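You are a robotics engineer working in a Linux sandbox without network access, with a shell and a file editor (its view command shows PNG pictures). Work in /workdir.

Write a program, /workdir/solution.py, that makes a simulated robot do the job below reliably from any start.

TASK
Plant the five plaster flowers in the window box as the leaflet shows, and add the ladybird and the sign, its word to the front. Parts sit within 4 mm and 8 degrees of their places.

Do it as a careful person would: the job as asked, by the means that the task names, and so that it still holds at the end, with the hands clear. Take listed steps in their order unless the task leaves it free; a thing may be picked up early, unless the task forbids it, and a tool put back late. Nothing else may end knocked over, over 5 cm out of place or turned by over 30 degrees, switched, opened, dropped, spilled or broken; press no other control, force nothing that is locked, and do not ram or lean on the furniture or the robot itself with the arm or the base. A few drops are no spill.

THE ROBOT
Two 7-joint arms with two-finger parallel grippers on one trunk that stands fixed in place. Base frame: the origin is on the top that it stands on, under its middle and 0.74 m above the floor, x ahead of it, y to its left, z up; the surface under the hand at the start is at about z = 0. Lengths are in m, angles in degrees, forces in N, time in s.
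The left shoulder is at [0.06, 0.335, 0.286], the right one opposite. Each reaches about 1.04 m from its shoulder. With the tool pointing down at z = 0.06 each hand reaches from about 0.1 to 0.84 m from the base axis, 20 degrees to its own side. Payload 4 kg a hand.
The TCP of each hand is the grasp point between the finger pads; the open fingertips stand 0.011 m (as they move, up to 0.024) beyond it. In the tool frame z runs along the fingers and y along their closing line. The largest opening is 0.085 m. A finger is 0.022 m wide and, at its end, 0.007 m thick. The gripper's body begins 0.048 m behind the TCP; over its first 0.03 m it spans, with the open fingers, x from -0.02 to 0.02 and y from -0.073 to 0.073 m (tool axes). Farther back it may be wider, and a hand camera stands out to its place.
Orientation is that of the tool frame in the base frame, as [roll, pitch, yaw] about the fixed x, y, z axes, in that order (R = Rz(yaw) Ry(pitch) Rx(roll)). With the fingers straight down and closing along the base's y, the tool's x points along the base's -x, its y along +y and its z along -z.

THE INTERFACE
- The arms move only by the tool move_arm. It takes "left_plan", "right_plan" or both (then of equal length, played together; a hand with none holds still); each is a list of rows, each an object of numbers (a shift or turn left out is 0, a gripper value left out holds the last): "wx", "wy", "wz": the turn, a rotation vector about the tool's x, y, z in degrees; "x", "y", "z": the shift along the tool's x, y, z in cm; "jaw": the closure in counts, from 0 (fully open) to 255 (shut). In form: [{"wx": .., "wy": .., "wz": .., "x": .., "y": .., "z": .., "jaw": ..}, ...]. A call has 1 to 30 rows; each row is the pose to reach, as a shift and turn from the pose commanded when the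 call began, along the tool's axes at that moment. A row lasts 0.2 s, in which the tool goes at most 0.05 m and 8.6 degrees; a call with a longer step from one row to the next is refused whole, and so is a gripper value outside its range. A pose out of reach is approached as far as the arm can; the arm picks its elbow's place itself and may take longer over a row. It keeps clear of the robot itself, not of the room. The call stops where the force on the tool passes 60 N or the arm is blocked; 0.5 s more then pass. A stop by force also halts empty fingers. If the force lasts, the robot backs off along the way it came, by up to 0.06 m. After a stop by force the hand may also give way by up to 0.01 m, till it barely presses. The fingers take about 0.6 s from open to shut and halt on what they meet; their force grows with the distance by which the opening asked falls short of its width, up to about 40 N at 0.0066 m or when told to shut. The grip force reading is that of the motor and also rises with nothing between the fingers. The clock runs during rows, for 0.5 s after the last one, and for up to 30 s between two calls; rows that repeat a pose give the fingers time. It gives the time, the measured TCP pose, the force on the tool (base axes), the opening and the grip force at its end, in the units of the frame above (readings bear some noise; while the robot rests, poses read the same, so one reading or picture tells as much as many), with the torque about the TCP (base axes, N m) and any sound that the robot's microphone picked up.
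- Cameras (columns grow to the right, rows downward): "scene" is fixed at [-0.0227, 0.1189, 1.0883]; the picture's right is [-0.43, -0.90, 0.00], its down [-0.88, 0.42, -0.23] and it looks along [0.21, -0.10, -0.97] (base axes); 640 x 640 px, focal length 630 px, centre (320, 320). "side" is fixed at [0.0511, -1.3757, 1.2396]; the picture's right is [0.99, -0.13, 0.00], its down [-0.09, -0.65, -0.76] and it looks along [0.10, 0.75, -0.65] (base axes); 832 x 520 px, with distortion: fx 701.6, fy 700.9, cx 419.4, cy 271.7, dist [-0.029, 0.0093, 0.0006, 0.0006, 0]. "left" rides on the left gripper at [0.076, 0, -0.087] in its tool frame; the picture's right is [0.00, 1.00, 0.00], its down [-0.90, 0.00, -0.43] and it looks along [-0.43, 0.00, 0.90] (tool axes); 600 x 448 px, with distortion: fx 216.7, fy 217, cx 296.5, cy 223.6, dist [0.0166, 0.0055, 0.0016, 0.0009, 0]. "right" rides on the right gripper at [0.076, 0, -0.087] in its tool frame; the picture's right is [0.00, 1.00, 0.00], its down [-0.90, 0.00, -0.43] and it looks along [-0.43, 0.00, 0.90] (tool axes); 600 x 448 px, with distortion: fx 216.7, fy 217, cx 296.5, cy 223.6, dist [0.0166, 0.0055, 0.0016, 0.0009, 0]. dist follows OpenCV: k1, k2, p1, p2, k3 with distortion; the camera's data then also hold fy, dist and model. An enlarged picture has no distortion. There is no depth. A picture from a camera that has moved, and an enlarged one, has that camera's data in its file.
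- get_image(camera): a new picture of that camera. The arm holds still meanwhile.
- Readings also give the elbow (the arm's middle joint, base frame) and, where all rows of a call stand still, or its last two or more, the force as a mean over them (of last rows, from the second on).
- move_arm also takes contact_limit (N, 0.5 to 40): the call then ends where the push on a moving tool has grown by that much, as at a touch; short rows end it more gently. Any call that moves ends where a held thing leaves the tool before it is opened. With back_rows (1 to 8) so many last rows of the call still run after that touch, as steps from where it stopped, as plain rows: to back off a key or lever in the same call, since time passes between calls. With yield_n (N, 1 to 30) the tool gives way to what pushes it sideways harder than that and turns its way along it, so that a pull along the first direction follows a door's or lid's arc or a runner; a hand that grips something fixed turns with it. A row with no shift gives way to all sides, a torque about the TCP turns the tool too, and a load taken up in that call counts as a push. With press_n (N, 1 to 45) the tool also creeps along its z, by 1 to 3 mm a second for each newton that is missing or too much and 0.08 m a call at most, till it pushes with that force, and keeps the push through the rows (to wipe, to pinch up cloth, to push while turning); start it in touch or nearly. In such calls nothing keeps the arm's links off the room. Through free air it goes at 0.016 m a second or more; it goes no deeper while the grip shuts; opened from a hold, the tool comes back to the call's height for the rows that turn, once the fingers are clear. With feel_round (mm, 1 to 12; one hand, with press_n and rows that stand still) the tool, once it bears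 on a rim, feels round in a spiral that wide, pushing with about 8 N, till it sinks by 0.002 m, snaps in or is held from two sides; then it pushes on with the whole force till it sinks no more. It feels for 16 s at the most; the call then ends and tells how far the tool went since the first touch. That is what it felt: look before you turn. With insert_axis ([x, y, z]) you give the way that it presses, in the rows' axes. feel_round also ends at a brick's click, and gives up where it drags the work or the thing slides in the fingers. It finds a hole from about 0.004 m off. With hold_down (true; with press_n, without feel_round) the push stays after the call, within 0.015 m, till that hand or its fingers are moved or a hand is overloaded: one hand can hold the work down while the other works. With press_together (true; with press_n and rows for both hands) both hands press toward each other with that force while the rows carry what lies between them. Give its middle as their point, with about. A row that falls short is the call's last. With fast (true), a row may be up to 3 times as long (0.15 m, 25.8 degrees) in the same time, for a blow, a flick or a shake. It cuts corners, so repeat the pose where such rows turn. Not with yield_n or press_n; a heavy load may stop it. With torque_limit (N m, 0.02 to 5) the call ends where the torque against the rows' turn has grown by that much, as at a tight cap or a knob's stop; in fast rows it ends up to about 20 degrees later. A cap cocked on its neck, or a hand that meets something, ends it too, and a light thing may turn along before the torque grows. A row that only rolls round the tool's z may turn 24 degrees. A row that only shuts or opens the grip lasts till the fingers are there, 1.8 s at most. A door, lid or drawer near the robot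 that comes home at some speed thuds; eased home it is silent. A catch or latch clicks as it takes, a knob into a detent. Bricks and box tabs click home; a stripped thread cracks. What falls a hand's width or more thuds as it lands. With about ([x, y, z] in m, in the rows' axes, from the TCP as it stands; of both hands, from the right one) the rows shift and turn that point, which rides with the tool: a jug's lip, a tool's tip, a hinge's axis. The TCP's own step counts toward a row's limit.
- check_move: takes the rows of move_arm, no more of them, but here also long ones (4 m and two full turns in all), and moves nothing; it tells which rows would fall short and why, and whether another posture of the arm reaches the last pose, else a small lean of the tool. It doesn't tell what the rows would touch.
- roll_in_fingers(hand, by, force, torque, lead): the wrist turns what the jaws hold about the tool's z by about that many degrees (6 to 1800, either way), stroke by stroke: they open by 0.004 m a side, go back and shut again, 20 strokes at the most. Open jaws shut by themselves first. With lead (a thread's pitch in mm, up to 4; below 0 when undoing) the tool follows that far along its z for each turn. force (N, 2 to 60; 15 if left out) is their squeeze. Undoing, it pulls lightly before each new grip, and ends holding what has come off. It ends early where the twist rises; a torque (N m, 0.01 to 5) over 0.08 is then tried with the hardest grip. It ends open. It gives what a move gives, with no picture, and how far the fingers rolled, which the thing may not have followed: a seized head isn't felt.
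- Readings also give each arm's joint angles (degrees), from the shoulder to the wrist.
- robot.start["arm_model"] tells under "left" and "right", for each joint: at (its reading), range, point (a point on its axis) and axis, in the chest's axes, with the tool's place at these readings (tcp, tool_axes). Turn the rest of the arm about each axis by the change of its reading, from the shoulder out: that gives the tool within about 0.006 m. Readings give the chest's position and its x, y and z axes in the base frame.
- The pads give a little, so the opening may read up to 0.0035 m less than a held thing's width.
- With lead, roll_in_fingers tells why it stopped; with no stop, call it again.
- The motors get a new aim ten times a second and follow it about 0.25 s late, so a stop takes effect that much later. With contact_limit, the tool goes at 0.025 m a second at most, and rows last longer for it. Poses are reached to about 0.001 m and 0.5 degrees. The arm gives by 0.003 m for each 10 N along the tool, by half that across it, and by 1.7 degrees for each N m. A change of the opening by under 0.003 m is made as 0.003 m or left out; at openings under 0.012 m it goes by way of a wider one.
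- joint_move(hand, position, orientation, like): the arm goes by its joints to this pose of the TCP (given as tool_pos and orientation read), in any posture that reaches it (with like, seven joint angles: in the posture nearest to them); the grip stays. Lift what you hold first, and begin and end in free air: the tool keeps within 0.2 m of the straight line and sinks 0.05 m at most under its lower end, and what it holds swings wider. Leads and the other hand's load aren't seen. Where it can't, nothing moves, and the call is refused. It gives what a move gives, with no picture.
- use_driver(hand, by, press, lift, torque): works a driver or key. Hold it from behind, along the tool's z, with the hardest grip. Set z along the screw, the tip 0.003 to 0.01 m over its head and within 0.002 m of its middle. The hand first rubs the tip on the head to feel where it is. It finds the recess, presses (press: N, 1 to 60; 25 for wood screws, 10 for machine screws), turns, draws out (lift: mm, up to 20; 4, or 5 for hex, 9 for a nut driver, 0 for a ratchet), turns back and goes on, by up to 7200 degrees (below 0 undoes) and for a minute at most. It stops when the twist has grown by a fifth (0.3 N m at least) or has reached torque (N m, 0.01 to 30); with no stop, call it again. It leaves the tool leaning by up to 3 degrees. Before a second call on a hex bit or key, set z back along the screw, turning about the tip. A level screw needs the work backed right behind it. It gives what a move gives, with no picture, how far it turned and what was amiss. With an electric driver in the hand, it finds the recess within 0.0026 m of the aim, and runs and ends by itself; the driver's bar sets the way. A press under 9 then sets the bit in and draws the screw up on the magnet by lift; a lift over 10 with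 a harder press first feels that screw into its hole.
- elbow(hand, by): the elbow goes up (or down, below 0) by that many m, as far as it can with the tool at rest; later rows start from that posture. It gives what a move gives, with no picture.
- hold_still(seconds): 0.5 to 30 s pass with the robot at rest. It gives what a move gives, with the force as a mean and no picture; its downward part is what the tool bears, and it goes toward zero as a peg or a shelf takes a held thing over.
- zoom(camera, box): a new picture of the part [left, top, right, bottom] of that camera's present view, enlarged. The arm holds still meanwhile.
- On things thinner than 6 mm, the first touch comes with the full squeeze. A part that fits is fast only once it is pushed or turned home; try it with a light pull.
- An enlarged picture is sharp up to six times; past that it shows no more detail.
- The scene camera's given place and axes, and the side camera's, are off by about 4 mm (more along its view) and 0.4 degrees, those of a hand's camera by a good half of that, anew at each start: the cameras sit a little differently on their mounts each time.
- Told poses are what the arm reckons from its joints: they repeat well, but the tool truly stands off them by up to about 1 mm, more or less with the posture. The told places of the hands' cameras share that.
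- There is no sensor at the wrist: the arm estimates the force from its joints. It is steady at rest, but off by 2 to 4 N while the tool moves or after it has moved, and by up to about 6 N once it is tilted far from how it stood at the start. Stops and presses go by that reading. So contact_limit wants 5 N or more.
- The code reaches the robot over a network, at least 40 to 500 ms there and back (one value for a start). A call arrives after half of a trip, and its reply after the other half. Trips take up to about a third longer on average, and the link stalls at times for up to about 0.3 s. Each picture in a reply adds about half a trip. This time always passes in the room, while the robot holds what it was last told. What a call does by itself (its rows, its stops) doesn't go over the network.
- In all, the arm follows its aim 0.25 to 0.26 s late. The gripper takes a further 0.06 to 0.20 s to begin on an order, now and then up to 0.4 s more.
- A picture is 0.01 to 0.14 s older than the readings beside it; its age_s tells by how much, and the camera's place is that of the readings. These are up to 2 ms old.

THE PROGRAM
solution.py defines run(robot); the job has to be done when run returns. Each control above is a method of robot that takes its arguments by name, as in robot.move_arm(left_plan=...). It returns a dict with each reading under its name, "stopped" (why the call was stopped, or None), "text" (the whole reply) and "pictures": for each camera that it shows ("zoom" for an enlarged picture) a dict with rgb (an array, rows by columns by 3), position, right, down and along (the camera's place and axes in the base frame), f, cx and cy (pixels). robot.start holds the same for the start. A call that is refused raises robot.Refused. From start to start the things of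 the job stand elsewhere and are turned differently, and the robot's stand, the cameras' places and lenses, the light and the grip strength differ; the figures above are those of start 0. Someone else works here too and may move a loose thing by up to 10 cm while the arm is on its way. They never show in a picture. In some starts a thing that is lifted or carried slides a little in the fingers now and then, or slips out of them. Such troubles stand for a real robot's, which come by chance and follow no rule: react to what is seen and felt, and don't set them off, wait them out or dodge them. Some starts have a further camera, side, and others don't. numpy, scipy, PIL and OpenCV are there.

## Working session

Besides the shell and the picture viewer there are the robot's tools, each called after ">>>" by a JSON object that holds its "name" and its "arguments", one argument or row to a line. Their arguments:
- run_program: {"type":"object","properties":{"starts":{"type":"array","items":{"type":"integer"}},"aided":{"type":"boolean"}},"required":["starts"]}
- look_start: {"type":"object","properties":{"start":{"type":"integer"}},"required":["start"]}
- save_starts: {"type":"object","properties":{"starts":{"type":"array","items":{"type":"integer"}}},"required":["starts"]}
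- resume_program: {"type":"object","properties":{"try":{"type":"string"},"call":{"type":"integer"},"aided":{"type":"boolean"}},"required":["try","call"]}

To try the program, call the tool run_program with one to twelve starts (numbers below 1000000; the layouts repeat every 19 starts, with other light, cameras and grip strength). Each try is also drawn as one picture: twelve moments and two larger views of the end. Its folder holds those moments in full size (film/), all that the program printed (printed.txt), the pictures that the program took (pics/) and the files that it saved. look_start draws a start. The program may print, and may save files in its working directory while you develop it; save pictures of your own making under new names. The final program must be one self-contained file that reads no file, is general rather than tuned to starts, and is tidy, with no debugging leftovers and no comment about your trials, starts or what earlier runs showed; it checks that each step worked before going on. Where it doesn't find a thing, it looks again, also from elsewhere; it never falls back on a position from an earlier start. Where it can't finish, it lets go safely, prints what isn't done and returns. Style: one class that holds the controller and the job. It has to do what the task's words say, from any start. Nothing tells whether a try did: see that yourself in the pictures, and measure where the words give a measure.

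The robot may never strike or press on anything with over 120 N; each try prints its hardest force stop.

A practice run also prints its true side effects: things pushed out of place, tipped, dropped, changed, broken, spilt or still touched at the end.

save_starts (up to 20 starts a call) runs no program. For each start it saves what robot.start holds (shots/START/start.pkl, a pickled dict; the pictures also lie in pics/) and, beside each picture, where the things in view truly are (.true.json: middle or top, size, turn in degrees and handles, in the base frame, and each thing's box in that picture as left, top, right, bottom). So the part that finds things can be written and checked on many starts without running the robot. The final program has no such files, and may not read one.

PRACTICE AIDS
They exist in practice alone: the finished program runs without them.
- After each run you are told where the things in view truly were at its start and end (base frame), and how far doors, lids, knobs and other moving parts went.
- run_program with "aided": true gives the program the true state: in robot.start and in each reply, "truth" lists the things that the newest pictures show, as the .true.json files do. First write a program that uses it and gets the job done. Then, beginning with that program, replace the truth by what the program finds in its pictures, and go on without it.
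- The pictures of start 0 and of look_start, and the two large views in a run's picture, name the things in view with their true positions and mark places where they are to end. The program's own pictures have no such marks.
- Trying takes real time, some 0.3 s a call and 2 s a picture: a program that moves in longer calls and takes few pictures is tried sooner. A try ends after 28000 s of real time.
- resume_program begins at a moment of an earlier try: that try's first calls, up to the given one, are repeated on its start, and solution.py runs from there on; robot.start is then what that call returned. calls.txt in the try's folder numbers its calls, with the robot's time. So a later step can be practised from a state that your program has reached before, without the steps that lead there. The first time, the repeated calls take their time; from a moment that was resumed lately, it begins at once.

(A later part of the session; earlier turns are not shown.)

>>> {"name": "run_program", "arguments": {
  "starts": [1012,1013,1014,1015,1016,1017,1018,1019,1020,1021,1022,1023]
}}

```text
start 1012: the program ran to its end; ended at 838 s after 391 calls; force stops 0; side effects: none; picture: runs/040_start1012/film.png
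truly, at the start (base frame, m): plaster planter middle [0.242, 0.005, 0.023], turned -88.0 degrees; short stem middle [0.234, 0.281, 0.052], turned -79.0 degrees; leaf pair middle [-0.026, 0.167, 0.007], turned -93.0 degrees; yellow daisy head middle [0.141, -0.204, 0.011], turned 104.0 degrees; medium stem middle [0.334, 0.265, 0.065], turned -79.0 degrees; leaf pair middle [0.383, 0.121, 0.007], turned 8.0 degrees; purple bud head middle [0.371, -0.007, 0.012], turned -142.0 degrees; long stem middle [0.32, 0.334, 0.078], turned -79.0 degrees; leaf pair middle [0.044, -0.219, 0.007], turned -172.0 degrees; red rose head middle [0.32, -0.413, 0.012], turned 133.0 degrees; medium stem middle [0.271, 0.324, 0.065], turned -79.0 degrees; leaf pair middle [0.376, -0.287, 0.007], turned -42.0 degrees; blue star flower head middle [0.04, -0.126, 0.011], turned -133.0 degrees; short stem middle [0.285, 0.256, 0.052], turned -79.0 degrees; leaf pair middle [0.383, -0.133, 0.007], turned 139.0 degrees; pink daisy head middle [0.256, -0.331, 0.011], turned -168.0 degrees
truly, at the end (base frame, m): plaster planter middle [0.242, 0.005, 0.023], turned -88.0 degrees; short stem middle [0.269, -0.114, 0.06], turned 166.0 degrees; leaf pair middle [0.266, -0.053, 0.075], turned 127.0 degrees; yellow daisy head middle [0.259, 0.126, 0.104], turned 152.0 degrees; leaf pair middle [0.262, 0.066, 0.075], turned -53.0 degrees; purple bud head middle [0.261, 0.068, 0.131], turned -88.0 degrees; long stem middle [0.264, 0.006, 0.086], turned 168.0 degrees; leaf pair middle [0.269, -0.114, 0.075], turned -52.0 degrees; red rose head middle [0.265, 0.007, 0.157], turned -87.0 degrees; medium stem middle [0.266, -0.054, 0.073], turned -150.0 degrees; leaf pair middle [0.264, 0.006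, 0.075], turned -53.0 degrees; blue star flower head middle [0.268, -0.054, 0.13], turned -88.0 degrees; short stem middle [0.259, 0.126, 0.06], turned 17.0 degrees; leaf pair middle [0.259, 0.126, 0.075], turned -53.0 degrees; pink daisy head middle [0.269, -0.114, 0.104], turned 153.0 degrees; little sign middle [0.203, 0.063, 0.051], turned -88.0 degrees
sign: it is out of reach
The window box is planted.

start 1013: the program ran to its end; ended at 794 s after 387 calls; force stops 0; side effects: none; picture: runs/040_start1013/film.png
truly, at the start (base frame, m): plaster planter middle [0.365, 0.036, 0.023], turned -91.0 degrees; short stem middle [0.32, 0.322, 0.052], turned -79.0 degrees; leaf pair middle [0.48, 0.028, 0.007], turned 19.0 degrees; yellow daisy head middle [0.155, 0.036, 0.011], turned -17.0 degrees; medium stem middle [0.42, 0.305, 0.065], turned -79.0 degrees; leaf pair middle [0.474, 0.133, 0.007], turned 165.0 degrees; purple bud head middle [0.408, -0.195, 0.012], turned 173.0 degrees; long stem middle [0.407, 0.374, 0.078], turned -79.0 degrees; leaf pair middle [0.234, -0.259, 0.007], turned 31.0 degrees; red rose head middle [0.22, -0.178, 0.012], turned 139.0 degrees; medium stem middle [0.358, 0.365, 0.065], turned -79.0 degrees; leaf pair middle [0.165, -0.077, 0.007], turned -128.0 degrees; blue star flower head middle [0.471, -0.316, 0.011], turned 57.0 degrees; short stem middle [0.371, 0.296, 0.052], turned -79.0 degrees; leaf pair middle [0.164, 0.153, 0.007], turned -32.0 degrees; pink daisy head middle [0.586, -0.282, 0.011], turned -94.0 degrees
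truly, at the end (base frame, m): plaster planter middle [0.365, 0.036, 0.023], turned -91.0 degrees; short stem middle [0.386, -0.084, 0.06], turned -166.0 degrees; leaf pair middle [0.389, 0.156, 0.075], turned -56.0 degrees; yellow daisy head middle [0.389, 0.156, 0.104], turned 29.0 degrees; medium stem middle [0.388, 0.096, 0.073], turned -79.0 degrees; leaf pair middle [0.386, -0.084, 0.075], turned 124.0 degrees; purple bud head middle [0.387, 0.097, 0.131], turned -91.0 degrees; long stem middle [0.387, 0.036, 0.086], turned -82.0 degrees; leaf pair middle [0.388, 0.095, 0.075], turned 124.0 degrees; red rose head middle [0.389, 0.036, 0.157], turned -90.0 degrees; medium stem middle [0.387, -0.024, 0.073], turned -104.0 degrees; leaf pair middle [0.388, 0.035, 0.075], turned 124.0 degrees; blue star flower head middle [0.385, -0.025, 0.13], turned 125.0 degrees; short stem middle [0.389, 0.156, 0.06], turned -106.0 degrees; leaf pair middle [0.387, -0.024, 0.075], turned -56.0 degrees; pink daisy head middle [0.386, -0.084, 0.104], turned -30.0 degrees
long stem: it has to come in otherwise than was thought
long stem: it did not go in
The window box is planted.

start 1014: the program ran to its end; ended at 814 s after 382 calls; force stops 0; side effects: none; picture: runs/040_start1014/film.png
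truly, at the start (base frame, m): plaster planter middle [0.312, 0.049, 0.023], turned 87.0 degrees; short stem middle [0.312, 0.307, 0.052], turned -90.0 degrees; leaf pair middle [0.202, 0.043, 0.007], turned 151.0 degrees; yellow daisy head middle [0.07, -0.206, 0.011], turned -61.0 degrees; medium stem middle [0.407, 0.272, 0.065], turned -90.0 degrees; leaf pair middle [0.123, 0.212, 0.007], turned 15.0 degrees; purple bud head middle [0.484, -0.126, 0.012], turned 57.0 degrees; long stem middle [0.407, 0.342, 0.078], turned -90.0 degrees; leaf pair middle [0.4, -0.235, 0.007], turned 145.0 degrees; red rose head middle [0.204, -0.269, 0.012], turned -99.0 degrees; medium stem middle [0.357, 0.342, 0.065], turned -90.0 degrees; leaf pair middle [0.47, -0.001, 0.007], turned 9.0 degrees; blue star flower head middle [0.477, -0.282, 0.011], turned 135.0 degrees; short stem middle [0.357, 0.272, 0.052], turned -90.0 degrees; leaf pair middle [0.474, -0.225, 0.007], turned 174.0 degrees; pink daisy head middle [0.326, -0.194, 0.011], turned -48.0 degrees
truly, at the end (base frame, m): plaster planter middle [0.312, 0.049, 0.023], turned 87.0 degrees; short stem middle [0.296, 0.17, 0.06], turned 15.0 degrees; leaf pair middle [0.293, 0.11, 0.075], turned -58.0 degrees; yellow daisy head middle [0.285, -0.07, 0.104], turned 88.0 degrees; medium stem middle [0.287, -0.01, 0.073], turned -123.0 degrees; leaf pair middle [0.285, -0.07, 0.075], turned 122.0 degrees; purple bud head middle [0.289, -0.013, 0.131], turned 88.0 degrees; long stem middle [0.29, 0.05, 0.086], turned 179.0 degrees; leaf pair middle [0.289, 0.05, 0.075], turned 122.0 degrees; red rose head middle [0.288, 0.049, 0.157], turned 88.0 degrees; medium stem middle [0.293, 0.11, 0.073], turned -169.0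 degrees; leaf pair middle [0.287, -0.011, 0.075], turned 122.0 degrees; blue star flower head middle [0.292, 0.107, 0.13], turned 160.0 degrees; short stem middle [0.284, -0.07, 0.06], turned -106.0 degrees; leaf pair middle [0.295, 0.169, 0.075], turned -58.0 degrees; pink daisy head middle [0.296, 0.169, 0.104], turned -33.0 degrees
leaf pair: it has to come in otherwise than was thought
The window box is planted.

start 1015: the program ran to its end; ended at 766 s after 390 calls; force stops 0; side effects: none; picture: runs/040_start1015/film.png
truly, at the start (base frame, m): plaster planter middle [0.315, -0.052, 0.023], turned -91.0 degrees; short stem middle [0.297, 0.209, 0.052], turned -96.0 degrees; leaf pair middle [0.127, 0.064, 0.007], turned 130.0 degrees; yellow daisy head middle [0.263, -0.381, 0.011], turned 14.0 degrees; medium stem middle [0.387, 0.164, 0.065], turned -96.0 degrees; leaf pair middle [0.089, -0.09, 0.007], turned 88.0 degrees; purple bud head middle [0.185, -0.395, 0.012], turned 37.0 degrees; long stem middle [0.395, 0.233, 0.078], turned -96.0 degrees; leaf pair middle [0.44, -0.07, 0.007], turned -135.0 degrees; red rose head middle [0.346, -0.427, 0.012], turned -125.0 degrees; medium stem middle [0.345, 0.239, 0.065], turned -96.0 degrees; leaf pair middle [0.309, -0.277, 0.007], turned -173.0 degrees; blue star flower head middle [0.415, -0.276, 0.011], turned -119.0 degrees; short stem middle [0.338, 0.169, 0.052], turned -96.0 degrees; leaf pair middle [0.207, -0.207, 0.007], turned -49.0 degrees; pink daisy head middle [0.472, -0.362, 0.011], turned 116.0 degrees
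truly, at the end (base frame, m): plaster planter middle [0.315, -0.052, 0.023], turned -91.0 degrees; short stem middle [0.334, -0.172, 0.06], turned -140.0 degrees; leaf pair middle [0.334, -0.172, 0.075], turned -56.0 degrees; yellow daisy head middle [0.341, 0.067, 0.104], turned 29.0 degrees; medium stem middle [0.338, 0.008, 0.073], turned -77.0 degrees; leaf pair middle [0.336, -0.112, 0.075], turned 123.0 degrees; purple bud head middle [0.338, 0.01, 0.131], turned -93.0 degrees; long stem middle [0.337, -0.052, 0.086], turned -108.0 degrees; leaf pair middle [0.338, 0.008, 0.075], turned -56.0 degrees; red rose head middle [0.339, -0.051, 0.157], turned -91.0 degrees; medium stem middle [0.336, -0.112, 0.073], turned -123.0 degrees; leaf pair middle [0.337, -0.053, 0.075], turned 124.0 degrees; blue star flower head middle [0.338, -0.112, 0.13], turned -91.0 degrees; short stem middle [0.34, 0.068, 0.06], turned -122.0 degrees; leaf pair middle [0.34, 0.067, 0.075], turned 124.0 degrees; pink daisy head middle [0.335, -0.172, 0.104], turned 149.0 degrees
leaf pair: the fingers did not get hold of it
leaf pair: it is not where it was
leaf pair: it has to come in otherwise than was thought
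The window box is planted.

start 1016: the program ran to its end; ended at 803 s after 363 calls; force stops 0; side effects: none; picture: runs/040_start1016/film.png
truly, at the start (base frame, m): plaster planter middle [0.299, 0.092, 0.023], turned -89.0 degrees; short stem middle [0.306, 0.352, 0.052], turned -77.0 degrees; leaf pair middle [0.168, 0.298, 0.007], turned -103.0 degrees; yellow daisy head middle [0.256, -0.107, 0.011], turned -67.0 degrees; medium stem middle [0.407, 0.339, 0.065], turned -77.0 degrees; leaf pair middle [0.421, 0.144, 0.007], turned -172.0 degrees; purple bud head middle [0.392, -0.275, 0.012], turned -126.0 degrees; long stem middle [0.391, 0.407, 0.078], turned -77.0 degrees; leaf pair middle [0.302, -0.178, 0.007], turned 39.0 degrees; red rose head middle [0.133, 0.007, 0.012], turned -65.0 degrees; medium stem middle [0.342, 0.396, 0.065], turned -77.0 degrees; leaf pair middle [0.147, 0.126, 0.007], turned -121.0 degrees; blue star flower head middle [0.375, -0.192, 0.011], turned 172.0 degrees; short stem middle [0.358, 0.328, 0.052], turned -77.0 degrees; leaf pair middle [0.112, -0.131, 0.007], turned 104.0 degrees; pink daisy head middle [0.417, -0.019, 0.011], turned 118.0 degrees
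truly, at the end (base frame, m): plaster planter middle [0.299, 0.092, 0.023], turned -89.0 degrees; short stem middle [0.324, -0.028, 0.06], turned -119.0 degrees; leaf pair middle [0.198, 0.351, 0.007], turned -108.0 degrees; yellow daisy head middle [0.318, 0.212, 0.104], turned -29.0 degrees; medium stem middle [0.319, 0.152, 0.073], turned -118.0 degrees; leaf pair middle [0.318, 0.213, 0.075], turned -54.0 degrees; purple bud head middle [0.318, 0.154, 0.131], turned -88.0 degrees; long stem middle [0.321, 0.092, 0.086], turned -89.0 degrees; leaf pair middle [0.321, 0.093, 0.075], turned -56.0 degrees; red rose head middle [0.323, 0.094, 0.157], turned -88.0 degrees; medium stem middle [0.323, 0.032, 0.073], turned -163.0 degrees; leaf pair middle [0.323, 0.032, 0.075], turned 127.0 degrees; blue star flower head middle [0.323, 0.031, 0.13], turned -160.0 degrees; short stem middle [0.318, 0.212, 0.06], turned -117.0 degrees; leaf pair middle [0.319, 0.152, 0.075], turned 127.0 degrees; pink daisy head middle [0.417, -0.019, 0.011], turned 118.0 degrees
leaf pair: the right hand did not get there (None)
leaf pair: it is not where it was
leaf pair: it is out of reach
leaf pair: it is out of reach
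leaf pair: it is out of reach
leaf pair: it is out of reach
Not in place: leaf pair, pink daisy

start 1017: the program ran to its end; ended at 798 s after 397 calls; force stops 0; side effects: none; picture: runs/040_start1017/film.png
truly, at the start (base frame, m): plaster planter middle [0.336, 0.082, 0.023], turned -83.0 degrees; short stem middle [0.362, 0.38, 0.052], turned -73.0 degrees; leaf pair middle [0.21, 0.025, 0.007], turned -92.0 degrees; yellow daisy head middle [0.183, -0.297, 0.011], turned -135.0 degrees; medium stem middle [0.464, 0.374, 0.065], turned -73.0 degrees; leaf pair middle [0.205, 0.313, 0.007], turned -112.0 degrees; purple bud head middle [0.452, -0.153, 0.012], turned 38.0 degrees; long stem middle [0.443, 0.441, 0.078], turned -73.0 degrees; leaf pair middle [0.139, 0.1, 0.007], turned 113.0 degrees; red rose head middle [0.382, -0.237, 0.012], turned 168.0 degrees; medium stem middle [0.395, 0.427, 0.065], turned -73.0 degrees; leaf pair middle [0.47, -0.015, 0.007], turned 39.0 degrees; blue star flower head middle [0.268, -0.287, 0.011], turned 5.0 degrees; short stem middle [0.416, 0.36, 0.052], turned -73.0 degrees; leaf pair middle [0.118, -0.072, 0.007], turned -25.0 degrees; pink daisy head middle [0.089, -0.165, 0.011], turned -14.0 degrees
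truly, at the end (base frame, m): plaster planter middle [0.336, 0.082, 0.023], turned -83.0 degrees; short stem middle [0.373, -0.035, 0.06], turned -173.0 degrees; leaf pair middle [0.358, 0.084, 0.075], turned -48.0 degrees; yellow daisy head middle [0.344, 0.203, 0.104], turned -84.0 degrees; medium stem middle [0.35, 0.144, 0.073], turned -113.0 degrees; leaf pair middle [0.372, -0.034, 0.075], turned 132.0 degrees; purple bud head middle [0.349, 0.146, 0.131], turned -84.0 degrees; long stem middle [0.358, 0.084, 0.086], turned -129.0 degrees; leaf pair middle [0.351, 0.145, 0.075], turned 132.0 degrees; red rose head middle [0.359, 0.086, 0.157], turned -82.0 degrees; medium stem middle [0.365, 0.025, 0.073], turned -158.0 degrees; leaf pair middle [0.365, 0.026, 0.075], turned 132.0 degrees; blue star flower head middle [0.363, 0.026, 0.13], turned 61.0 degrees; short stem middle [0.343, 0.203, 0.06], turned -99.0 degrees; leaf pair middle [0.343, 0.204, 0.075], turned -48.0 degrees; pink daisy head middle [0.373, -0.035, 0.104], turned 97.0 degrees
leaf pair: the fingers did not get hold of it
leaf pair: it is not where it was
The window box is planted.

start 1018: the program ran to its end; ended at 855 s after 391 calls; force stops 0; side effects: none; picture: runs/040_start1018/film.png
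truly, at the start (base frame, m): plaster planter middle [0.33, 0.049, 0.023], turned -84.0 degrees; short stem middle [0.279, 0.321, 0.052], turned -97.0 degrees; leaf pair middle [0.092, 0.02, 0.007], turned -122.0 degrees; yellow daisy head middle [0.342, -0.262, 0.011], turned 170.0 degrees; medium stem middle [0.369, 0.274, 0.065], turned -97.0 degrees; leaf pair middle [0.487, 0.082, 0.007], turned 30.0 degrees; purple bud head middle [0.403, -0.171, 0.012], turned 88.0 degrees; long stem middle [0.378, 0.344, 0.078], turned -97.0 degrees; leaf pair middle [0.102, 0.127, 0.007], turned 103.0 degrees; red rose head middle [0.222, -0.187, 0.012], turned 163.0 degrees; medium stem middle [0.328, 0.35, 0.065], turned -97.0 degrees; leaf pair middle [0.063, -0.122, 0.007], turned 73.0 degrees; blue star flower head middle [0.255, -0.276, 0.011], turned -91.0 degrees; short stem middle [0.319, 0.28, 0.052], turned -97.0 degrees; leaf pair middle [0.553, -0.222, 0.007], turned -24.0 degrees; pink daisy head middle [0.169, 0.058, 0.011], turned 41.0 degrees
truly, at the end (base frame, m): plaster planter middle [0.33, 0.049, 0.023], turned -84.0 degrees; short stem middle [0.365, -0.068, 0.06], turned 171.0 degrees; leaf pair middle [0.339, 0.171, 0.075], turned 131.0 degrees; yellow daisy head middle [0.338, 0.171, 0.104], turned -144.0 degrees; medium stem middle [0.345, 0.111, 0.073], turned -68.0 degrees; leaf pair middle [0.359, -0.008, 0.075], turned -49.0 degrees; purple bud head middle [0.344, 0.112, 0.131], turned -84.0 degrees; long stem middle [0.351, 0.051, 0.086], turned -112.0 degrees; leaf pair middle [0.345, 0.111, 0.075], turned 132.0 degrees; red rose head middle [0.353, 0.052, 0.157], turned -83.0 degrees; medium stem middle [0.358, -0.008, 0.073],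 turned -98.0 degrees; leaf pair middle [0.351, 0.05, 0.075], turned 132.0 degrees; blue star flower head middle [0.361, -0.008, 0.13], turned -84.0 degrees; short stem middle [0.338, 0.17, 0.06], turned -128.0 degrees; leaf pair middle [0.365, -0.068, 0.075], turned -50.0 degrees; pink daisy head middle [0.365, -0.068, 0.104], turned -23.0 degrees
pink daisy: the fingers did not get hold of it
pink daisy: it is not where it was
The window box is planted.

start 1019: the program ran to its end; ended at 811 s after 384 calls; force stops 0; side effects: none; picture: runs/040_start1019/film.png
truly, at the start (base frame, m): plaster planter middle [0.331, 0.018, 0.023], turned -90.0 degrees; short stem middle [0.313, 0.296, 0.052], turned -87.0 degrees; leaf pair middle [0.098, -0.049, 0.007], turned 64.0 degrees; yellow daisy head middle [0.137, -0.237, 0.011], turned -179.0 degrees; medium stem middle [0.41, 0.266, 0.065], turned -87.0 degrees; leaf pair middle [0.209, -0.162, 0.007], turned -155.0 degrees; purple bud head middle [0.353, -0.212, 0.012], turned 171.0 degrees; long stem middle [0.405, 0.336, 0.078], turned -87.0 degrees; leaf pair middle [0.146, 0.024, 0.007], turned -90.0 degrees; red rose head middle [0.606, -0.192, 0.012], turned 70.0 degrees; medium stem middle [0.355, 0.333, 0.065], turned -87.0 degrees; leaf pair middle [0.164, 0.157, 0.007], turned 11.0 degrees; blue star flower head middle [0.219, -0.321, 0.011], turned 24.0 degrees; short stem middle [0.36, 0.263, 0.052], turned -87.0 degrees; leaf pair middle [0.478, -0.317, 0.007], turned 115.0 degrees; pink daisy head middle [0.556, -0.324, 0.011], turned 172.0 degrees
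truly, at the end (base frame, m): plaster planter middle [0.331, 0.018, 0.023], turned -90.0 degrees; short stem middle [0.353, -0.102, 0.06], turned -165.0 degrees; leaf pair middle [0.353, -0.103, 0.075], turned -55.0 degrees; yellow daisy head middle [0.352, 0.139, 0.104], turned -150.0 degrees; medium stem middle [0.352, 0.078, 0.073], turned -59.0 degrees; leaf pair middle [0.353, 0.018, 0.075], turned 125.0 degrees; purple bud head middle [0.352, 0.08, 0.131], turned -90.0 degrees; long stem middle [0.353, 0.018, 0.086], turned -83.0 degrees; leaf pair middle [0.352, 0.138, 0.075], turned -55.0 degrees; red rose head middle [0.355, 0.019, 0.157], turned -90.0 degrees; medium stem middle [0.353, -0.042, 0.073], turned -164.0 degrees; leaf pair middle [0.353, -0.042, 0.075], turned -55.0 degrees; blue star flower head middle [0.354, -0.04, 0.13], turned -18.0 degrees; short stem middle [0.352, 0.138, 0.06], turned -119.0 degrees; leaf pair middle [0.353, 0.078, 0.075], turned 125.0 degrees; pink daisy head middle [0.354, -0.102, 0.104], turned -150.0 degrees
long stem: it has to come in otherwise than was thought
The window box is planted.

start 1020: the program ran to its end; ended at 906 s after 390 calls; force stops 0; side effects: none; picture: runs/040_start1020/film.png
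truly, at the start (base frame, m): plaster planter middle [0.343, 0.041, 0.023], turned -88.0 degrees; short stem middle [0.278, 0.325, 0.052], turned -89.0 degrees; leaf pair middle [0.459, 0.119, 0.007], turned -133.0 degrees; yellow daisy head middle [0.079, -0.233, 0.011], turned 129.0 degrees; medium stem middle [0.374, 0.292, 0.065], turned -89.0 degrees; leaf pair middle [0.228, 0.198, 0.007], turned 132.0 degrees; purple bud head middle [0.406, -0.273, 0.012], turned -14.0 degrees; long stem middle [0.373, 0.362, 0.078], turned -89.0 degrees; leaf pair middle [0.487, 0.024, 0.007], turned 57.0 degrees; red rose head middle [0.129, -0.029, 0.012], turned 9.0 degrees; medium stem middle [0.323, 0.361, 0.065], turned -89.0 degrees; leaf pair middle [0.148, 0.083, 0.007], turned -173.0 degrees; blue star flower head middle [0.479, -0.069, 0.011], turned -137.0 degrees; short stem middle [0.324, 0.291, 0.052], turned -89.0 degrees; leaf pair middle [0.234, -0.204, 0.007], turned 100.0 degrees; pink daisy head middle [0.397, -0.338, 0.011], turned 94.0 degrees
truly, at the end (base frame, m): plaster planter middle [0.343, 0.041, 0.023], turned -88.0 degrees; short stem middle [0.369, -0.079, 0.06], turned -177.0 degrees; leaf pair middle [0.363, 0.101, 0.075], turned 127.0 degrees; yellow daisy head middle [0.362, 0.161, 0.104], turned 152.0 degrees; medium stem middle [0.363, 0.101, 0.073], turned -90.0 degrees; leaf pair middle [0.362, 0.161, 0.075], turned 127.0 degrees; purple bud head middle [0.362, 0.104, 0.131], turned -89.0 degrees; long stem middle [0.365, 0.041, 0.086], turned -90.0 degrees; leaf pair middle [0.369, -0.078, 0.075], turned -53.0 degrees; red rose head middle [0.367, 0.042, 0.157], turned -88.0 degrees; medium stem middle [0.367, -0.018, 0.073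], turned -150.0 degrees; leaf pair middle [0.368, -0.019, 0.075], turned -54.0 degrees; blue star flower head middle [0.368, -0.02, 0.13], turned -160.0 degrees; short stem middle [0.362, 0.161, 0.06], turned -119.0 degrees; leaf pair middle [0.365, 0.041, 0.075], turned 125.0 degrees; pink daisy head middle [0.369, -0.079, 0.104], turned 91.0 degrees
ladybird: the fingers did not get hold of it
ladybird: it is not where it was
leaf pair: it has to come in otherwise than was thought
The window box is planted.

start 1021: the program ran to its end; ended at 920 s after 388 calls; force stops 0; side effects: none; picture: runs/040_start1021/film.png
truly, at the start (base frame, m): plaster planter middle [0.294, 0.152, 0.023], turned -87.0 degrees; short stem middle [0.289, 0.505, 0.052], turned -116.0 degrees; leaf pair middle [0.051, 0.459, 0.007], turned 165.0 degrees; yellow daisy head middle [0.066, 0.136, 0.011], turned -48.0 degrees; medium stem middle [0.359, 0.431, 0.065], turned -116.0 degrees; leaf pair middle [0.076, -0.068, 0.007], turned 132.0 degrees; purple bud head middle [0.421, 0.081, 0.012], turned -83.0 degrees; long stem middle [0.39, 0.494, 0.078], turned -116.0 degrees; leaf pair middle [0.174, 0.299, 0.007], turned -63.0 degrees; red rose head middle [0.429, 0.014, 0.012], turned 44.0 degrees; medium stem middle [0.345, 0.516, 0.065], turned -116.0 degrees; leaf pair middle [0.404, 0.228, 0.007], turned -65.0 degrees; blue star flower head middle [0.123, 0.015, 0.011], turned -146.0 degrees; short stem middle [0.314, 0.453, 0.052], turned -116.0 degrees; leaf pair middle [0.421, -0.077, 0.007], turned 150.0 degrees; pink daisy head middle [0.042, 0.226, 0.011], turned 140.0 degrees
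truly, at the end (base frame, m): plaster planter middle [0.294, 0.152, 0.023], turned -87.0 degrees; short stem middle [0.309, 0.273, 0.06], turned -133.0 degrees; leaf pair middle [0.322, 0.033, 0.075], turned -52.0 degrees; yellow daisy head middle [0.309, 0.273, 0.104], turned -27.0 degrees; medium stem middle [0.313, 0.213, 0.073], turned -115.0 degrees; leaf pair middle [0.312, 0.213, 0.075], turned 128.0 degrees; purple bud head middle [0.312, 0.215, 0.131], turned -87.0 degrees; long stem middle [0.316, 0.153, 0.086], turned 167.0 degrees; leaf pair middle [0.309, 0.273, 0.075], turned -52.0 degrees; red rose head middle [0.318, 0.154, 0.157], turned -86.0 degrees; medium stem middle [0.319, 0.093, 0.073], turned 139.0 degrees; leaf pair middle [0.319, 0.094, 0.075], turned -52.0 degrees; blue star flower head middle [0.317, 0.093, 0.13], turned 129.0 degrees; short stem middle [0.323, 0.033, 0.06], turned -132.0 degrees; leaf pair middle [0.316, 0.154, 0.075], turned 128.0 degrees; pink daisy head middle [0.322, 0.034, 0.104], turned 93.0 degrees
The window box is planted.

start 1022: the program ran to its end; ended at 821 s after 405 calls; force stops 0; side effects: none; picture: runs/040_start1022/film.png
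truly, at the start (base frame, m): plaster planter middle [0.353, 0.074, 0.023], turned 96.0 degrees; short stem middle [0.335, 0.408, 0.052], turned -100.0 degrees; leaf pair middle [0.086, 0.122, 0.007], turned -142.0 degrees; yellow daisy head middle [0.234, -0.249, 0.011], turned 76.0 degrees; medium stem middle [0.423, 0.357, 0.065], turned -100.0 degrees; leaf pair middle [0.199, 0.231, 0.007], turned -161.0 degrees; purple bud head middle [0.602, -0.121, 0.012], turned -154.0 degrees; long stem middle [0.435, 0.426, 0.078], turned -100.0 degrees; leaf pair middle [0.228, 0.109, 0.007], turned 110.0 degrees; red rose head middle [0.365, -0.239, 0.012], turned 34.0 degrees; medium stem middle [0.386, 0.435, 0.065], turned -100.0 degrees; leaf pair middle [0.481, -0.122, 0.007], turned 89.0 degrees; blue star flower head middle [0.116, -0.125, 0.011], turned -32.0 degrees; short stem middle [0.374, 0.366, 0.052], turned -100.0 degrees; leaf pair middle [0.137, -0.028, 0.007], turned 144.0 degrees; pink daisy head middle [0.535, -0.175, 0.011], turned 76.0 degrees
truly, at the end (base frame, m): plaster planter middle [0.353, 0.074, 0.023], turned 96.0 degrees; short stem middle [0.318, 0.191, 0.06], turned -158.0 degrees; leaf pair middle [0.325, 0.131, 0.075], turned 132.0 degrees; yellow daisy head middle [0.344, -0.048, 0.104], turned 36.0 degrees; medium stem middle [0.338, 0.012, 0.073], turned -114.0 degrees; leaf pair middle [0.338, 0.013, 0.075], turned 131.0 degrees; purple bud head middle [0.34, 0.01, 0.131], turned 95.0 degrees; long stem middle [0.331, 0.072, 0.086], turned -128.0 degrees; leaf pair middle [0.345, -0.047, 0.075], turned 132.0 degrees; red rose head middle [0.329, 0.07, 0.157], turned 96.0 degrees; medium stem middle [0.325, 0.131, 0.073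], turned -145.0 degrees; leaf pair middle [0.318, 0.191, 0.075], turned 132.0 degrees; blue star flower head middle [0.324, 0.132, 0.13], turned 24.0 degrees; short stem middle [0.344, -0.048, 0.06], turned -99.0 degrees; leaf pair middle [0.331, 0.072, 0.075], turned 130.0 degrees; pink daisy head middle [0.318, 0.191, 0.104], turned 156.0 degrees
ladybird: it did not go in
leaf pair: the fingers did not get hold of it
leaf pair: it is not where it was
The window box is planted.

start 1023: the program ran to its end; ended at 711 s after 374 calls; force stops 0; side effects: none; picture: runs/040_start1023/film.png
truly, at the start (base frame, m): plaster planter middle [0.355, -0.009, 0.023], turned -92.0 degrees; short stem middle [0.285, 0.265, 0.052], turned -83.0 degrees; leaf pair middle [0.221, -0.03, 0.007], turned -39.0 degrees; yellow daisy head middle [0.346, -0.221, 0.011], turned -116.0 degrees; medium stem middle [0.384, 0.243, 0.065], turned -83.0 degrees; leaf pair middle [0.468, 0.156, 0.007], turned 59.0 degrees; purple bud head middle [0.297, -0.416, 0.012], turned 154.0 degrees; long stem middle [0.375, 0.312, 0.078], turned -83.0 degrees; leaf pair middle [0.452, -0.03, 0.007], turned -67.0 degrees; red rose head middle [0.035, -0.11, 0.012], turned 100.0 degrees; medium stem middle [0.326, 0.306, 0.065], turned -83.0 degrees; leaf pair middle [0.223, 0.112, 0.007], turned -51.0 degrees; blue star flower head middle [0.437, -0.306, 0.011], turned -167.0 degrees; short stem middle [0.335, 0.236, 0.052], turned -83.0 degrees; leaf pair middle [0.106, -0.007, 0.007], turned -72.0 degrees; pink daisy head middle [0.17, -0.182, 0.011], turned -110.0 degrees
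truly, at the end (base frame, m): plaster planter middle [0.355, -0.009, 0.023], turned -92.0 degrees; short stem middle [0.373, -0.13, 0.06], turned -169.0 degrees; leaf pair middle [0.377, -0.01, 0.075], turned -57.0 degrees; yellow daisy head middle [0.381, 0.11, 0.104], turned -92.0 degrees; medium stem middle [0.379, 0.05, 0.073], turned -90.0 degrees; leaf pair middle [0.375, -0.07, 0.075], turned 123.0 degrees; purple bud head middle [0.377, 0.053, 0.131], turned -92.0 degrees; long stem middle [0.377, -0.01, 0.086], turned -93.0 degrees; leaf pair middle [0.372, -0.13, 0.075], turned 123.0 degrees; red rose head middle [0.379, -0.009, 0.157], turned -92.0 degrees; medium stem middle [0.375, -0.07, 0.073], turned -165.0 degrees; leaf pair middle [0.379, 0.051, 0.075], turned -57.0 degrees; blue star flower head middle [0.376, -0.072, 0.13], turned -164.0 degrees; short stem middle [0.381, 0.11, 0.06], turned -76.0 degrees; leaf pair middle [0.382, 0.11, 0.075], turned -57.0 degrees; pink daisy head middle [0.373, -0.13, 0.104], turned -92.0 degrees
The window box is planted.
```

View /workdir/runs/040_start1016/film.png

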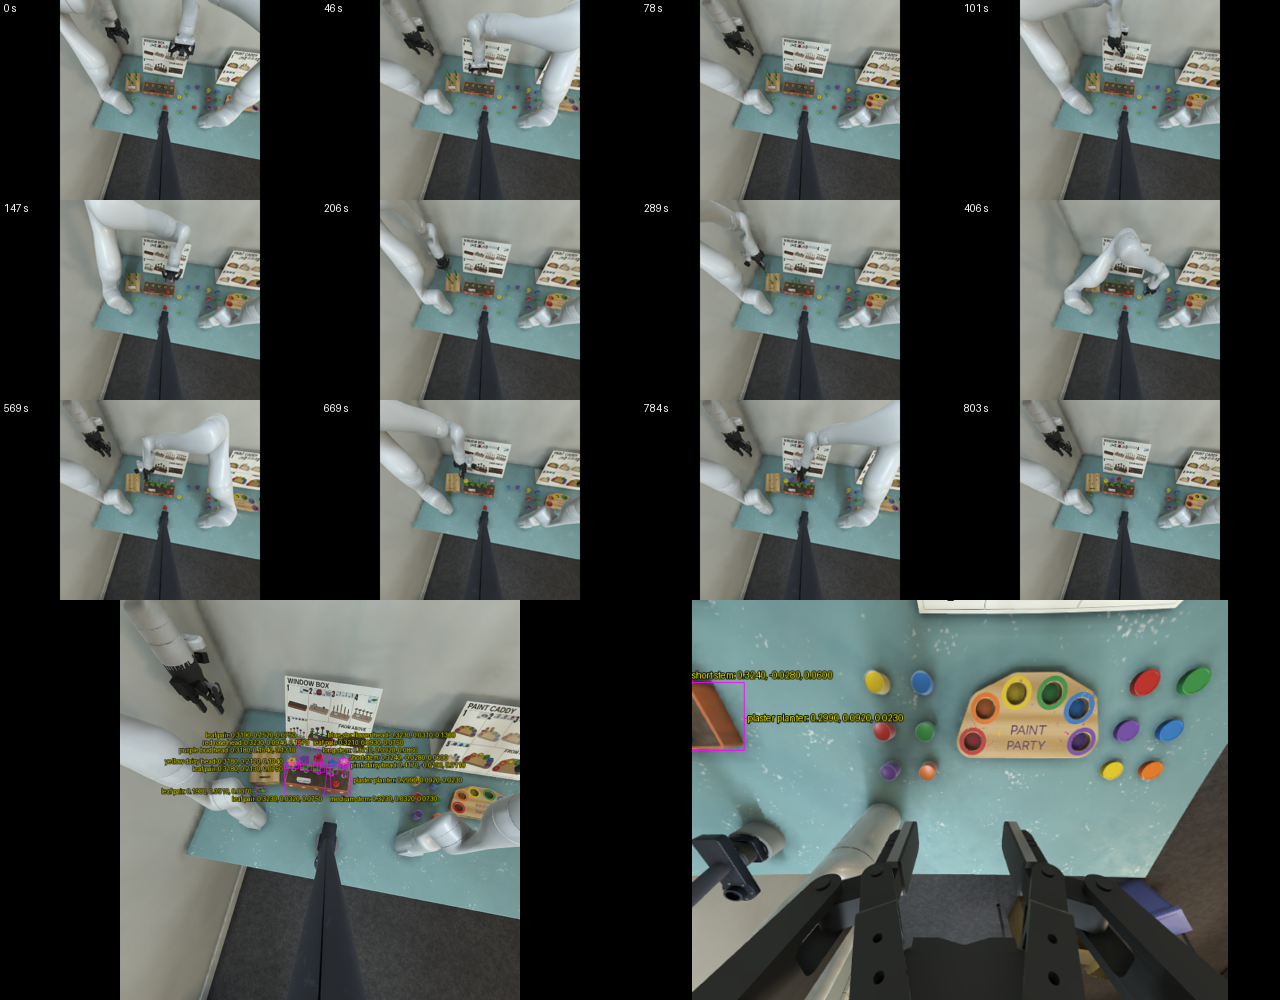

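```bash
cd /workdir; ls runs/040_start1016/pics | grep png | tr '\n' ' ' | cut -c1-2500; echo; cat fake.py; cat off.py; cat runs/040_start1012/calls.txt | sed -n 1,100p | awk '{printf "%s:%s:%s ", $1,$2,$4}'
```

```text
000_left.png 000_right.png 000_scene.png 000_side.png 004_left.png 007_left.png 010_left.png 013_left.png 019_right.png 022_right.png 025_right.png 028_right.png 033_scene.png 034_side.png 035_scene.png 036_zoom.png 037_zoom.png 038_zoom.png 039_zoom.png 040_zoom.png 041_zoom.png 043_zoom.png 044_zoom.png 045_zoom.png 046_zoom.png 047_zoom.png 048_zoom.png 055_zoom.png 067_zoom.png 071_left.png 075_zoom.png 081_zoom.png 092_zoom.png 096_left.png 100_zoom.png 105_zoom.png 115_zoom.png 119_left.png 124_zoom.png 127_zoom.png 137_zoom.png 141_left.png 145_zoom.png 149_zoom.png 159_zoom.png 163_left.png 167_zoom.png 170_zoom.png 180_zoom.png 184_left.png 188_zoom.png 192_zoom.png 202_zoom.png 207_left.png 211_zoom.png 215_zoom.png 225_zoom.png 229_left.png 233_zoom.png 236_zoom.png 246_zoom.png 249_left.png 253_zoom.png 259_zoom.png 269_zoom.png 272_right.png 276_zoom.png 280_zoom.png 289_zoom.png 293_right.png 297_zoom.png 301_zoom.png 312_zoom.png 313_right.png 314_zoom.png 315_right.png 316_zoom.png 323_zoom.png 332_zoom.png 335_left.png 339_zoom.png 345_zoom.png 354_zoom.png 359_right.png 363_zoom.png 366_zoom.png 375_zoom.png 380_right.png 384_zoom.png 387_zoom.png 396_zoom.png 400_right.png 404_zoom.png 405_right.png 406_scene.png 407_zoom.png 408_zoom.png 409_right.png 410_scene.png 411_zoom.png 412_zoom.png 

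import sys,time,glob
from off import *
exec(open('src/e_job.py').read())
def truth(i):
    seen={}
    for f in glob.glob(f'shots/{i}/pics/*.true.json'):
        for t in json.load(open(f))['things']: seen[(t['name'],tuple(t['centre']))]=t
    return list(seen.values())
class Fake:
    class Refused(Exception): pass
    def __init__(s,i):
        s.start=start(i); s.st=dict(s.start); s.m={h:arm_model(s.start,h) for h in HANDS}; s.t=0; s.w=None
    def put(s,h,T,q):
        s.st=dict(s.st); s.st[h+'_tool_pos']=T[:3,3].tolist(); s.st[h+'_orientation']=Rotation.from_matrix(T[:3,:3]).as_euler('xyz',degrees=True).tolist(); s.st[h+'_joint angles']=list(q); s.st['stopped']=None
        return s.st
    def move_arm(s,**k):
        h='left' if 'left_plan' in k else 'right'; rows=k[h+'_plan']; T0=toolpose(s.st,h); q=s.st[h+'_joint angles']
        if 'jaw' in rows[0]:
            w=.0852-rows[0]['jaw']*.000334; s.st=dict(s.st); g=s.low and abs(s.st[h+'_width']-.019-w)<.0011; s.st[h+'_width']=s.st[h+'_width']-.014 if g else w; s.st[h+'_grasp_force']=20*g; s.t+=1.2; return s.st
        for r in rows[::3]+rows[-1:]:
            T=T0@nudge([r['x']/100,r['y']/100,r['z']/100,r['wx']*DEG,r['wy']*DEG,r['wz']*DEG]); q,c=follow(s.m[h],[q],T[None]); q=q[0]
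        if np.isinf(c[0]): print('      !! limit',h,q.round())
        s.t+=.5+.2*len(rows); s.low='contact_limit' in k
        return s.put(h,T,q)
    def joint_move(s,hand,position,orientation,like):
        s.t+=1.5+abs(np.array(like)-s.st[hand+'_joint angles']).max()/22; s.low=False
        return s.put(hand,frame(*position,*orientation[::-1]),like)
class W(WindowBox):
    def look(s,*a,**k): return None
    def measure(s,p,h): return True
    def measure_load(s,v): pass
    def measure_place(s,v,step): return s.goal(step)
    def planter_stands(s,h): return True
    def lower(s,r):
        s.move(r.hand,r.entry); s.move(r.hand,raised(r.low,early_release(r))); return True
    def cheapest(s,plans):
        c,r=super().cheapest(plans)
        if r is not None:
            lean=np.degrees(np.arccos(np.clip(-r.low[2,2],-1,1)))
            s.nt+=f' [{r.hand[0]} c{c:.1f} t{r.crowding:.1f} l{lean:.0f} w{r.grip.width*1e3:.0f}'+(f' e{early_release(r)*1e3:.0f}' if early_release(r) else '')+']'
            s.worst=max(s.worst,c)
        else: s.nt+=' [none]'; s.worst=99
        return c,r
    def leg(s,*a):
        o=super().leg(*a); s.tt.append(round(o[0],1)); return o
    def travel(s,hand,goal,posture):
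        s.tt=[]; q=s.angles(hand)
        try: super().travel(hand,goal,posture)
        finally:
            if len(s.tt)>1: print('      travel',hand,q.round(),posture.round(),*s.tt[:15])
    def put_aside(s): s.nt+=' ASIDE'; super().put_aside()
NAMES={'red rose head':ROSE,'yellow daisy head':YELLOW,'pink daisy head':PINK,'purple bud head':BUD,'blue star flower head':STAR,'leaf pair':LEAF}
def setup(i,cls=W):
    f=Fake(i); w=cls(f); T=truth(i); f.w='grip'; f.low=False; w.nt=''; w.worst=0
    P=[t for t in T if 'planter' in t['name']][0]; L=[t for t in T if t['name']=='long stem'][0]
    w.shift(w.planter,frame(*P['centre'][:2],0,P['yaw'])); w.shift(w.rack,frame(*L['centre'][:2],0,L['yaw'])@frame(.035,-.072))
    for t in T:
        if t['name'] in NAMES:
            p=[p for p in w.missing() if p.kind is NAMES[t['name']]][0]; p.pose=frame(*t['centre'][:2],0,t['yaw'])
    rose=[p for p in w.parts if p.kind is ROSE][0]; best=(0,None)
    for v in w.views.values():
        for m,t in patches(v,'red',.012,4e-4,16e-4):
            if norm(m[:2]-rose.pose[:2,3])>.035 and t>.2:
                p,o,sh=recognise(v,LADYBIRD.shape,['red'],frame(*m[:2]),[0,90,180,270],.01)
                if o>best[0]: best=(o,p)
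    [p for p in w.parts if p.kind is LADYBIRD][0].pose=best[1]
    w.map_others(list(w.views.values()))
    return f,w
if __name__=='__main__':
  for i in map(int,sys.argv[1:]):
    f,w=setup(i); t0=time.time(); print('== layout',i,'others',len(w.others),'lady',w.parts[6].pose[:2,3])
    for step in w.steps:
        w.nt=''; w.worst=0; step.hope=5
        while step.hope>0 and not step.part: step.hope-=1; w.attempt(step.kind.name,w.take_on,step)
        if w.worst>6 or len(sys.argv)==2: print(f'  {step.kind.name:13s}',w.nt)
    print(f'  cpu {time.time()-t0:.0f} sim {f.t:.0f}',[s.kind.name for s in w.steps if not s.part])
import pickle,numpy as np,cv2,os
exec(open('src/a_base.py').read()); exec(open('src/b_shapes.py').read()); exec(open('src/c_vision.py').read()); exec(open('src/d_arm.py').read())
np.set_printoptions(precision=3,suppress=True,linewidth=170)
from grid import grid
def load(run): return pickle.load(open(f'runs/{run}/log.pkl','rb'))
def start(i): return pickle.load(open(f'shots/{i}/start.pkl','rb'))
def gains(i,h): return white_balance(start(i)['pictures'][h]['rgb'])
def toolpose(st,h): return frame(*st[h+'_tool_pos'],*st[h+'_orientation'][::-1])
def overlay(view,items,scale=1):
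    im=view.rgb[...,::-1].copy()
    im=cv2.resize(im,None,fx=scale,fy=scale,interpolation=cv2.INTER_CUBIC)
    for shape,T,col in items:
        sp,n,_=border(view,shape,inv(view.pose)@T,col)
        for p in (sp+.5)*scale-.5: cv2.circle(im,tuple(np.int32(p*16)),12,(255,0,255) if col not in('pink','purple','red') else (0,255,255),-1,cv2.LINE_AA,4)
    return im
def ortho(view,T,size,res):
    X,Y=np.meshgrid(np.arange(-size[0]/2,size[0]/2,res)+res/2,-(np.arange(-size[1]/2,size[1]/2,res)+res/2))
    return sample(view.rgb,project(view,carry(T,np.stack([X,Y,0*X],-1))))[...,::-1].copy()
def ticks(im,size,res,step):
    for a in np.arange(-int(size[0]/2/step),int(size[0]/2/step)+1)*step:
        x=int(round((a+size[0]/2)/res-.5)); im[:,x:x+1]=im[:,x:x+1]//2+np.uint8([127,127,0]); cv2.putText(im,f'{a*1e3:.0f}',(x+2,12),0,0.35,(255,255,0))
    for a in np.arange(-int(size[1]/2/step),int(size[1]/2/step)+1)*step:
        y=int(round((size[1]/2-a)/res-.5)); im[y:y+1]=im[y:y+1]//2+np.uint8([127,127,0]); cv2.putText(im,f'{a*1e3:.0f}',(2,y-2),0,0.35,(255,255,0))
    return im
import json
from PIL import Image
def pic(run,name):
    d=json.load(open(f'runs/{run}/pics/{name}.json')); d['rgb']=np.array(Image.open(f'runs/{run}/pics/{name}.png').convert('RGB')); return d

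_mv=make_view
def make_view(picture,g,a,b=None): return _mv(picture,g,told_frame(picture),a) if b is None else _mv(picture,g,a,b)
1:7.7:joint_move 2:11.6:joint_move 3:11.9:get_image 4:17.6:joint_move 5:17.8:get_image 6:23.4:joint_move 7:23.7:get_image 8:29.4:joint_move 9:29.6:get_image 10:38.1:joint_move 11:43.7:joint_move 12:44.0:get_image 13:49.6:joint_move 14:49.8:get_image 15:55.5:joint_move 16:55.7:get_image 17:61.4:joint_move 18:61.6:get_image 19:72.4:joint_move 20:72.6:get_image 21:73.1:get_image 22:75.2:get_image 23:75.6:zoom 24:76.5:zoom 25:77.3:zoom 26:78.0:zoom 27:79.0:zoom 28:79.8:zoom 29:80.4:zoom 30:81.1:zoom 31:81.7:zoom 32:82.3:zoom 33:83.0:zoom 34:83.7:zoom 35:92.3:joint_move 36:94.6:move_arm 37:94.9:zoom 38:96.9:move_arm 39:100.9:move_arm 40:102.8:move_arm 41:103.9:move_arm 42:105.3:move_arm 43:107.3:move_arm 44:111.8:joint_move 45:113.8:move_arm 46:114.0:zoom 47:118.0:move_arm 48:121.0:move_arm 49:121.2:get_image 50:122.8:move_arm 51:123.9:move_arm 52:125.3:move_arm 53:125.5:zoom 54:126.6:get_image 55:127.0:zoom 56:127.6:zoom 57:128.1:zoom 58:128.5:zoom 59:129.0:get_image 60:129.4:zoom 61:130.0:zoom 62:130.5:zoom 63:131.0:zoom 64:131.5:zoom 65:132.0:get_image 66:132.4:zoom 67:134.5:move_arm 68:139.9:joint_move 69:147.9:joint_move 70:151.3:joint_move 71:153.0:move_arm 72:153.2:zoom 73:154.8:move_arm 74:160.0:move_arm 75:161.7:move_arm 76:163.3:move_arm 77:164.8:move_arm 78:166.4:move_arm 79:169.4:joint_move 80:171.3:move_arm 81:171.6:zoom 82:175.4:move_arm 83:178.9:move_arm 84:179.2:get_image 85:180.7:move_arm 86:182.0:move_arm 87:183.4:move_arm 88:183.7:zoom 89:185.6:move_arm 90:189.4:joint_move 91:193.2:joint_move 92:194.5:joint_move 93:196.4:move_arm 94:196.7:zoom 95:198.1:move_arm 96:203.2:move_arm 97:208.9:move_arm 98:210.5:move_arm 99:212.0:move_arm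 100:213.6:move_arm 
```

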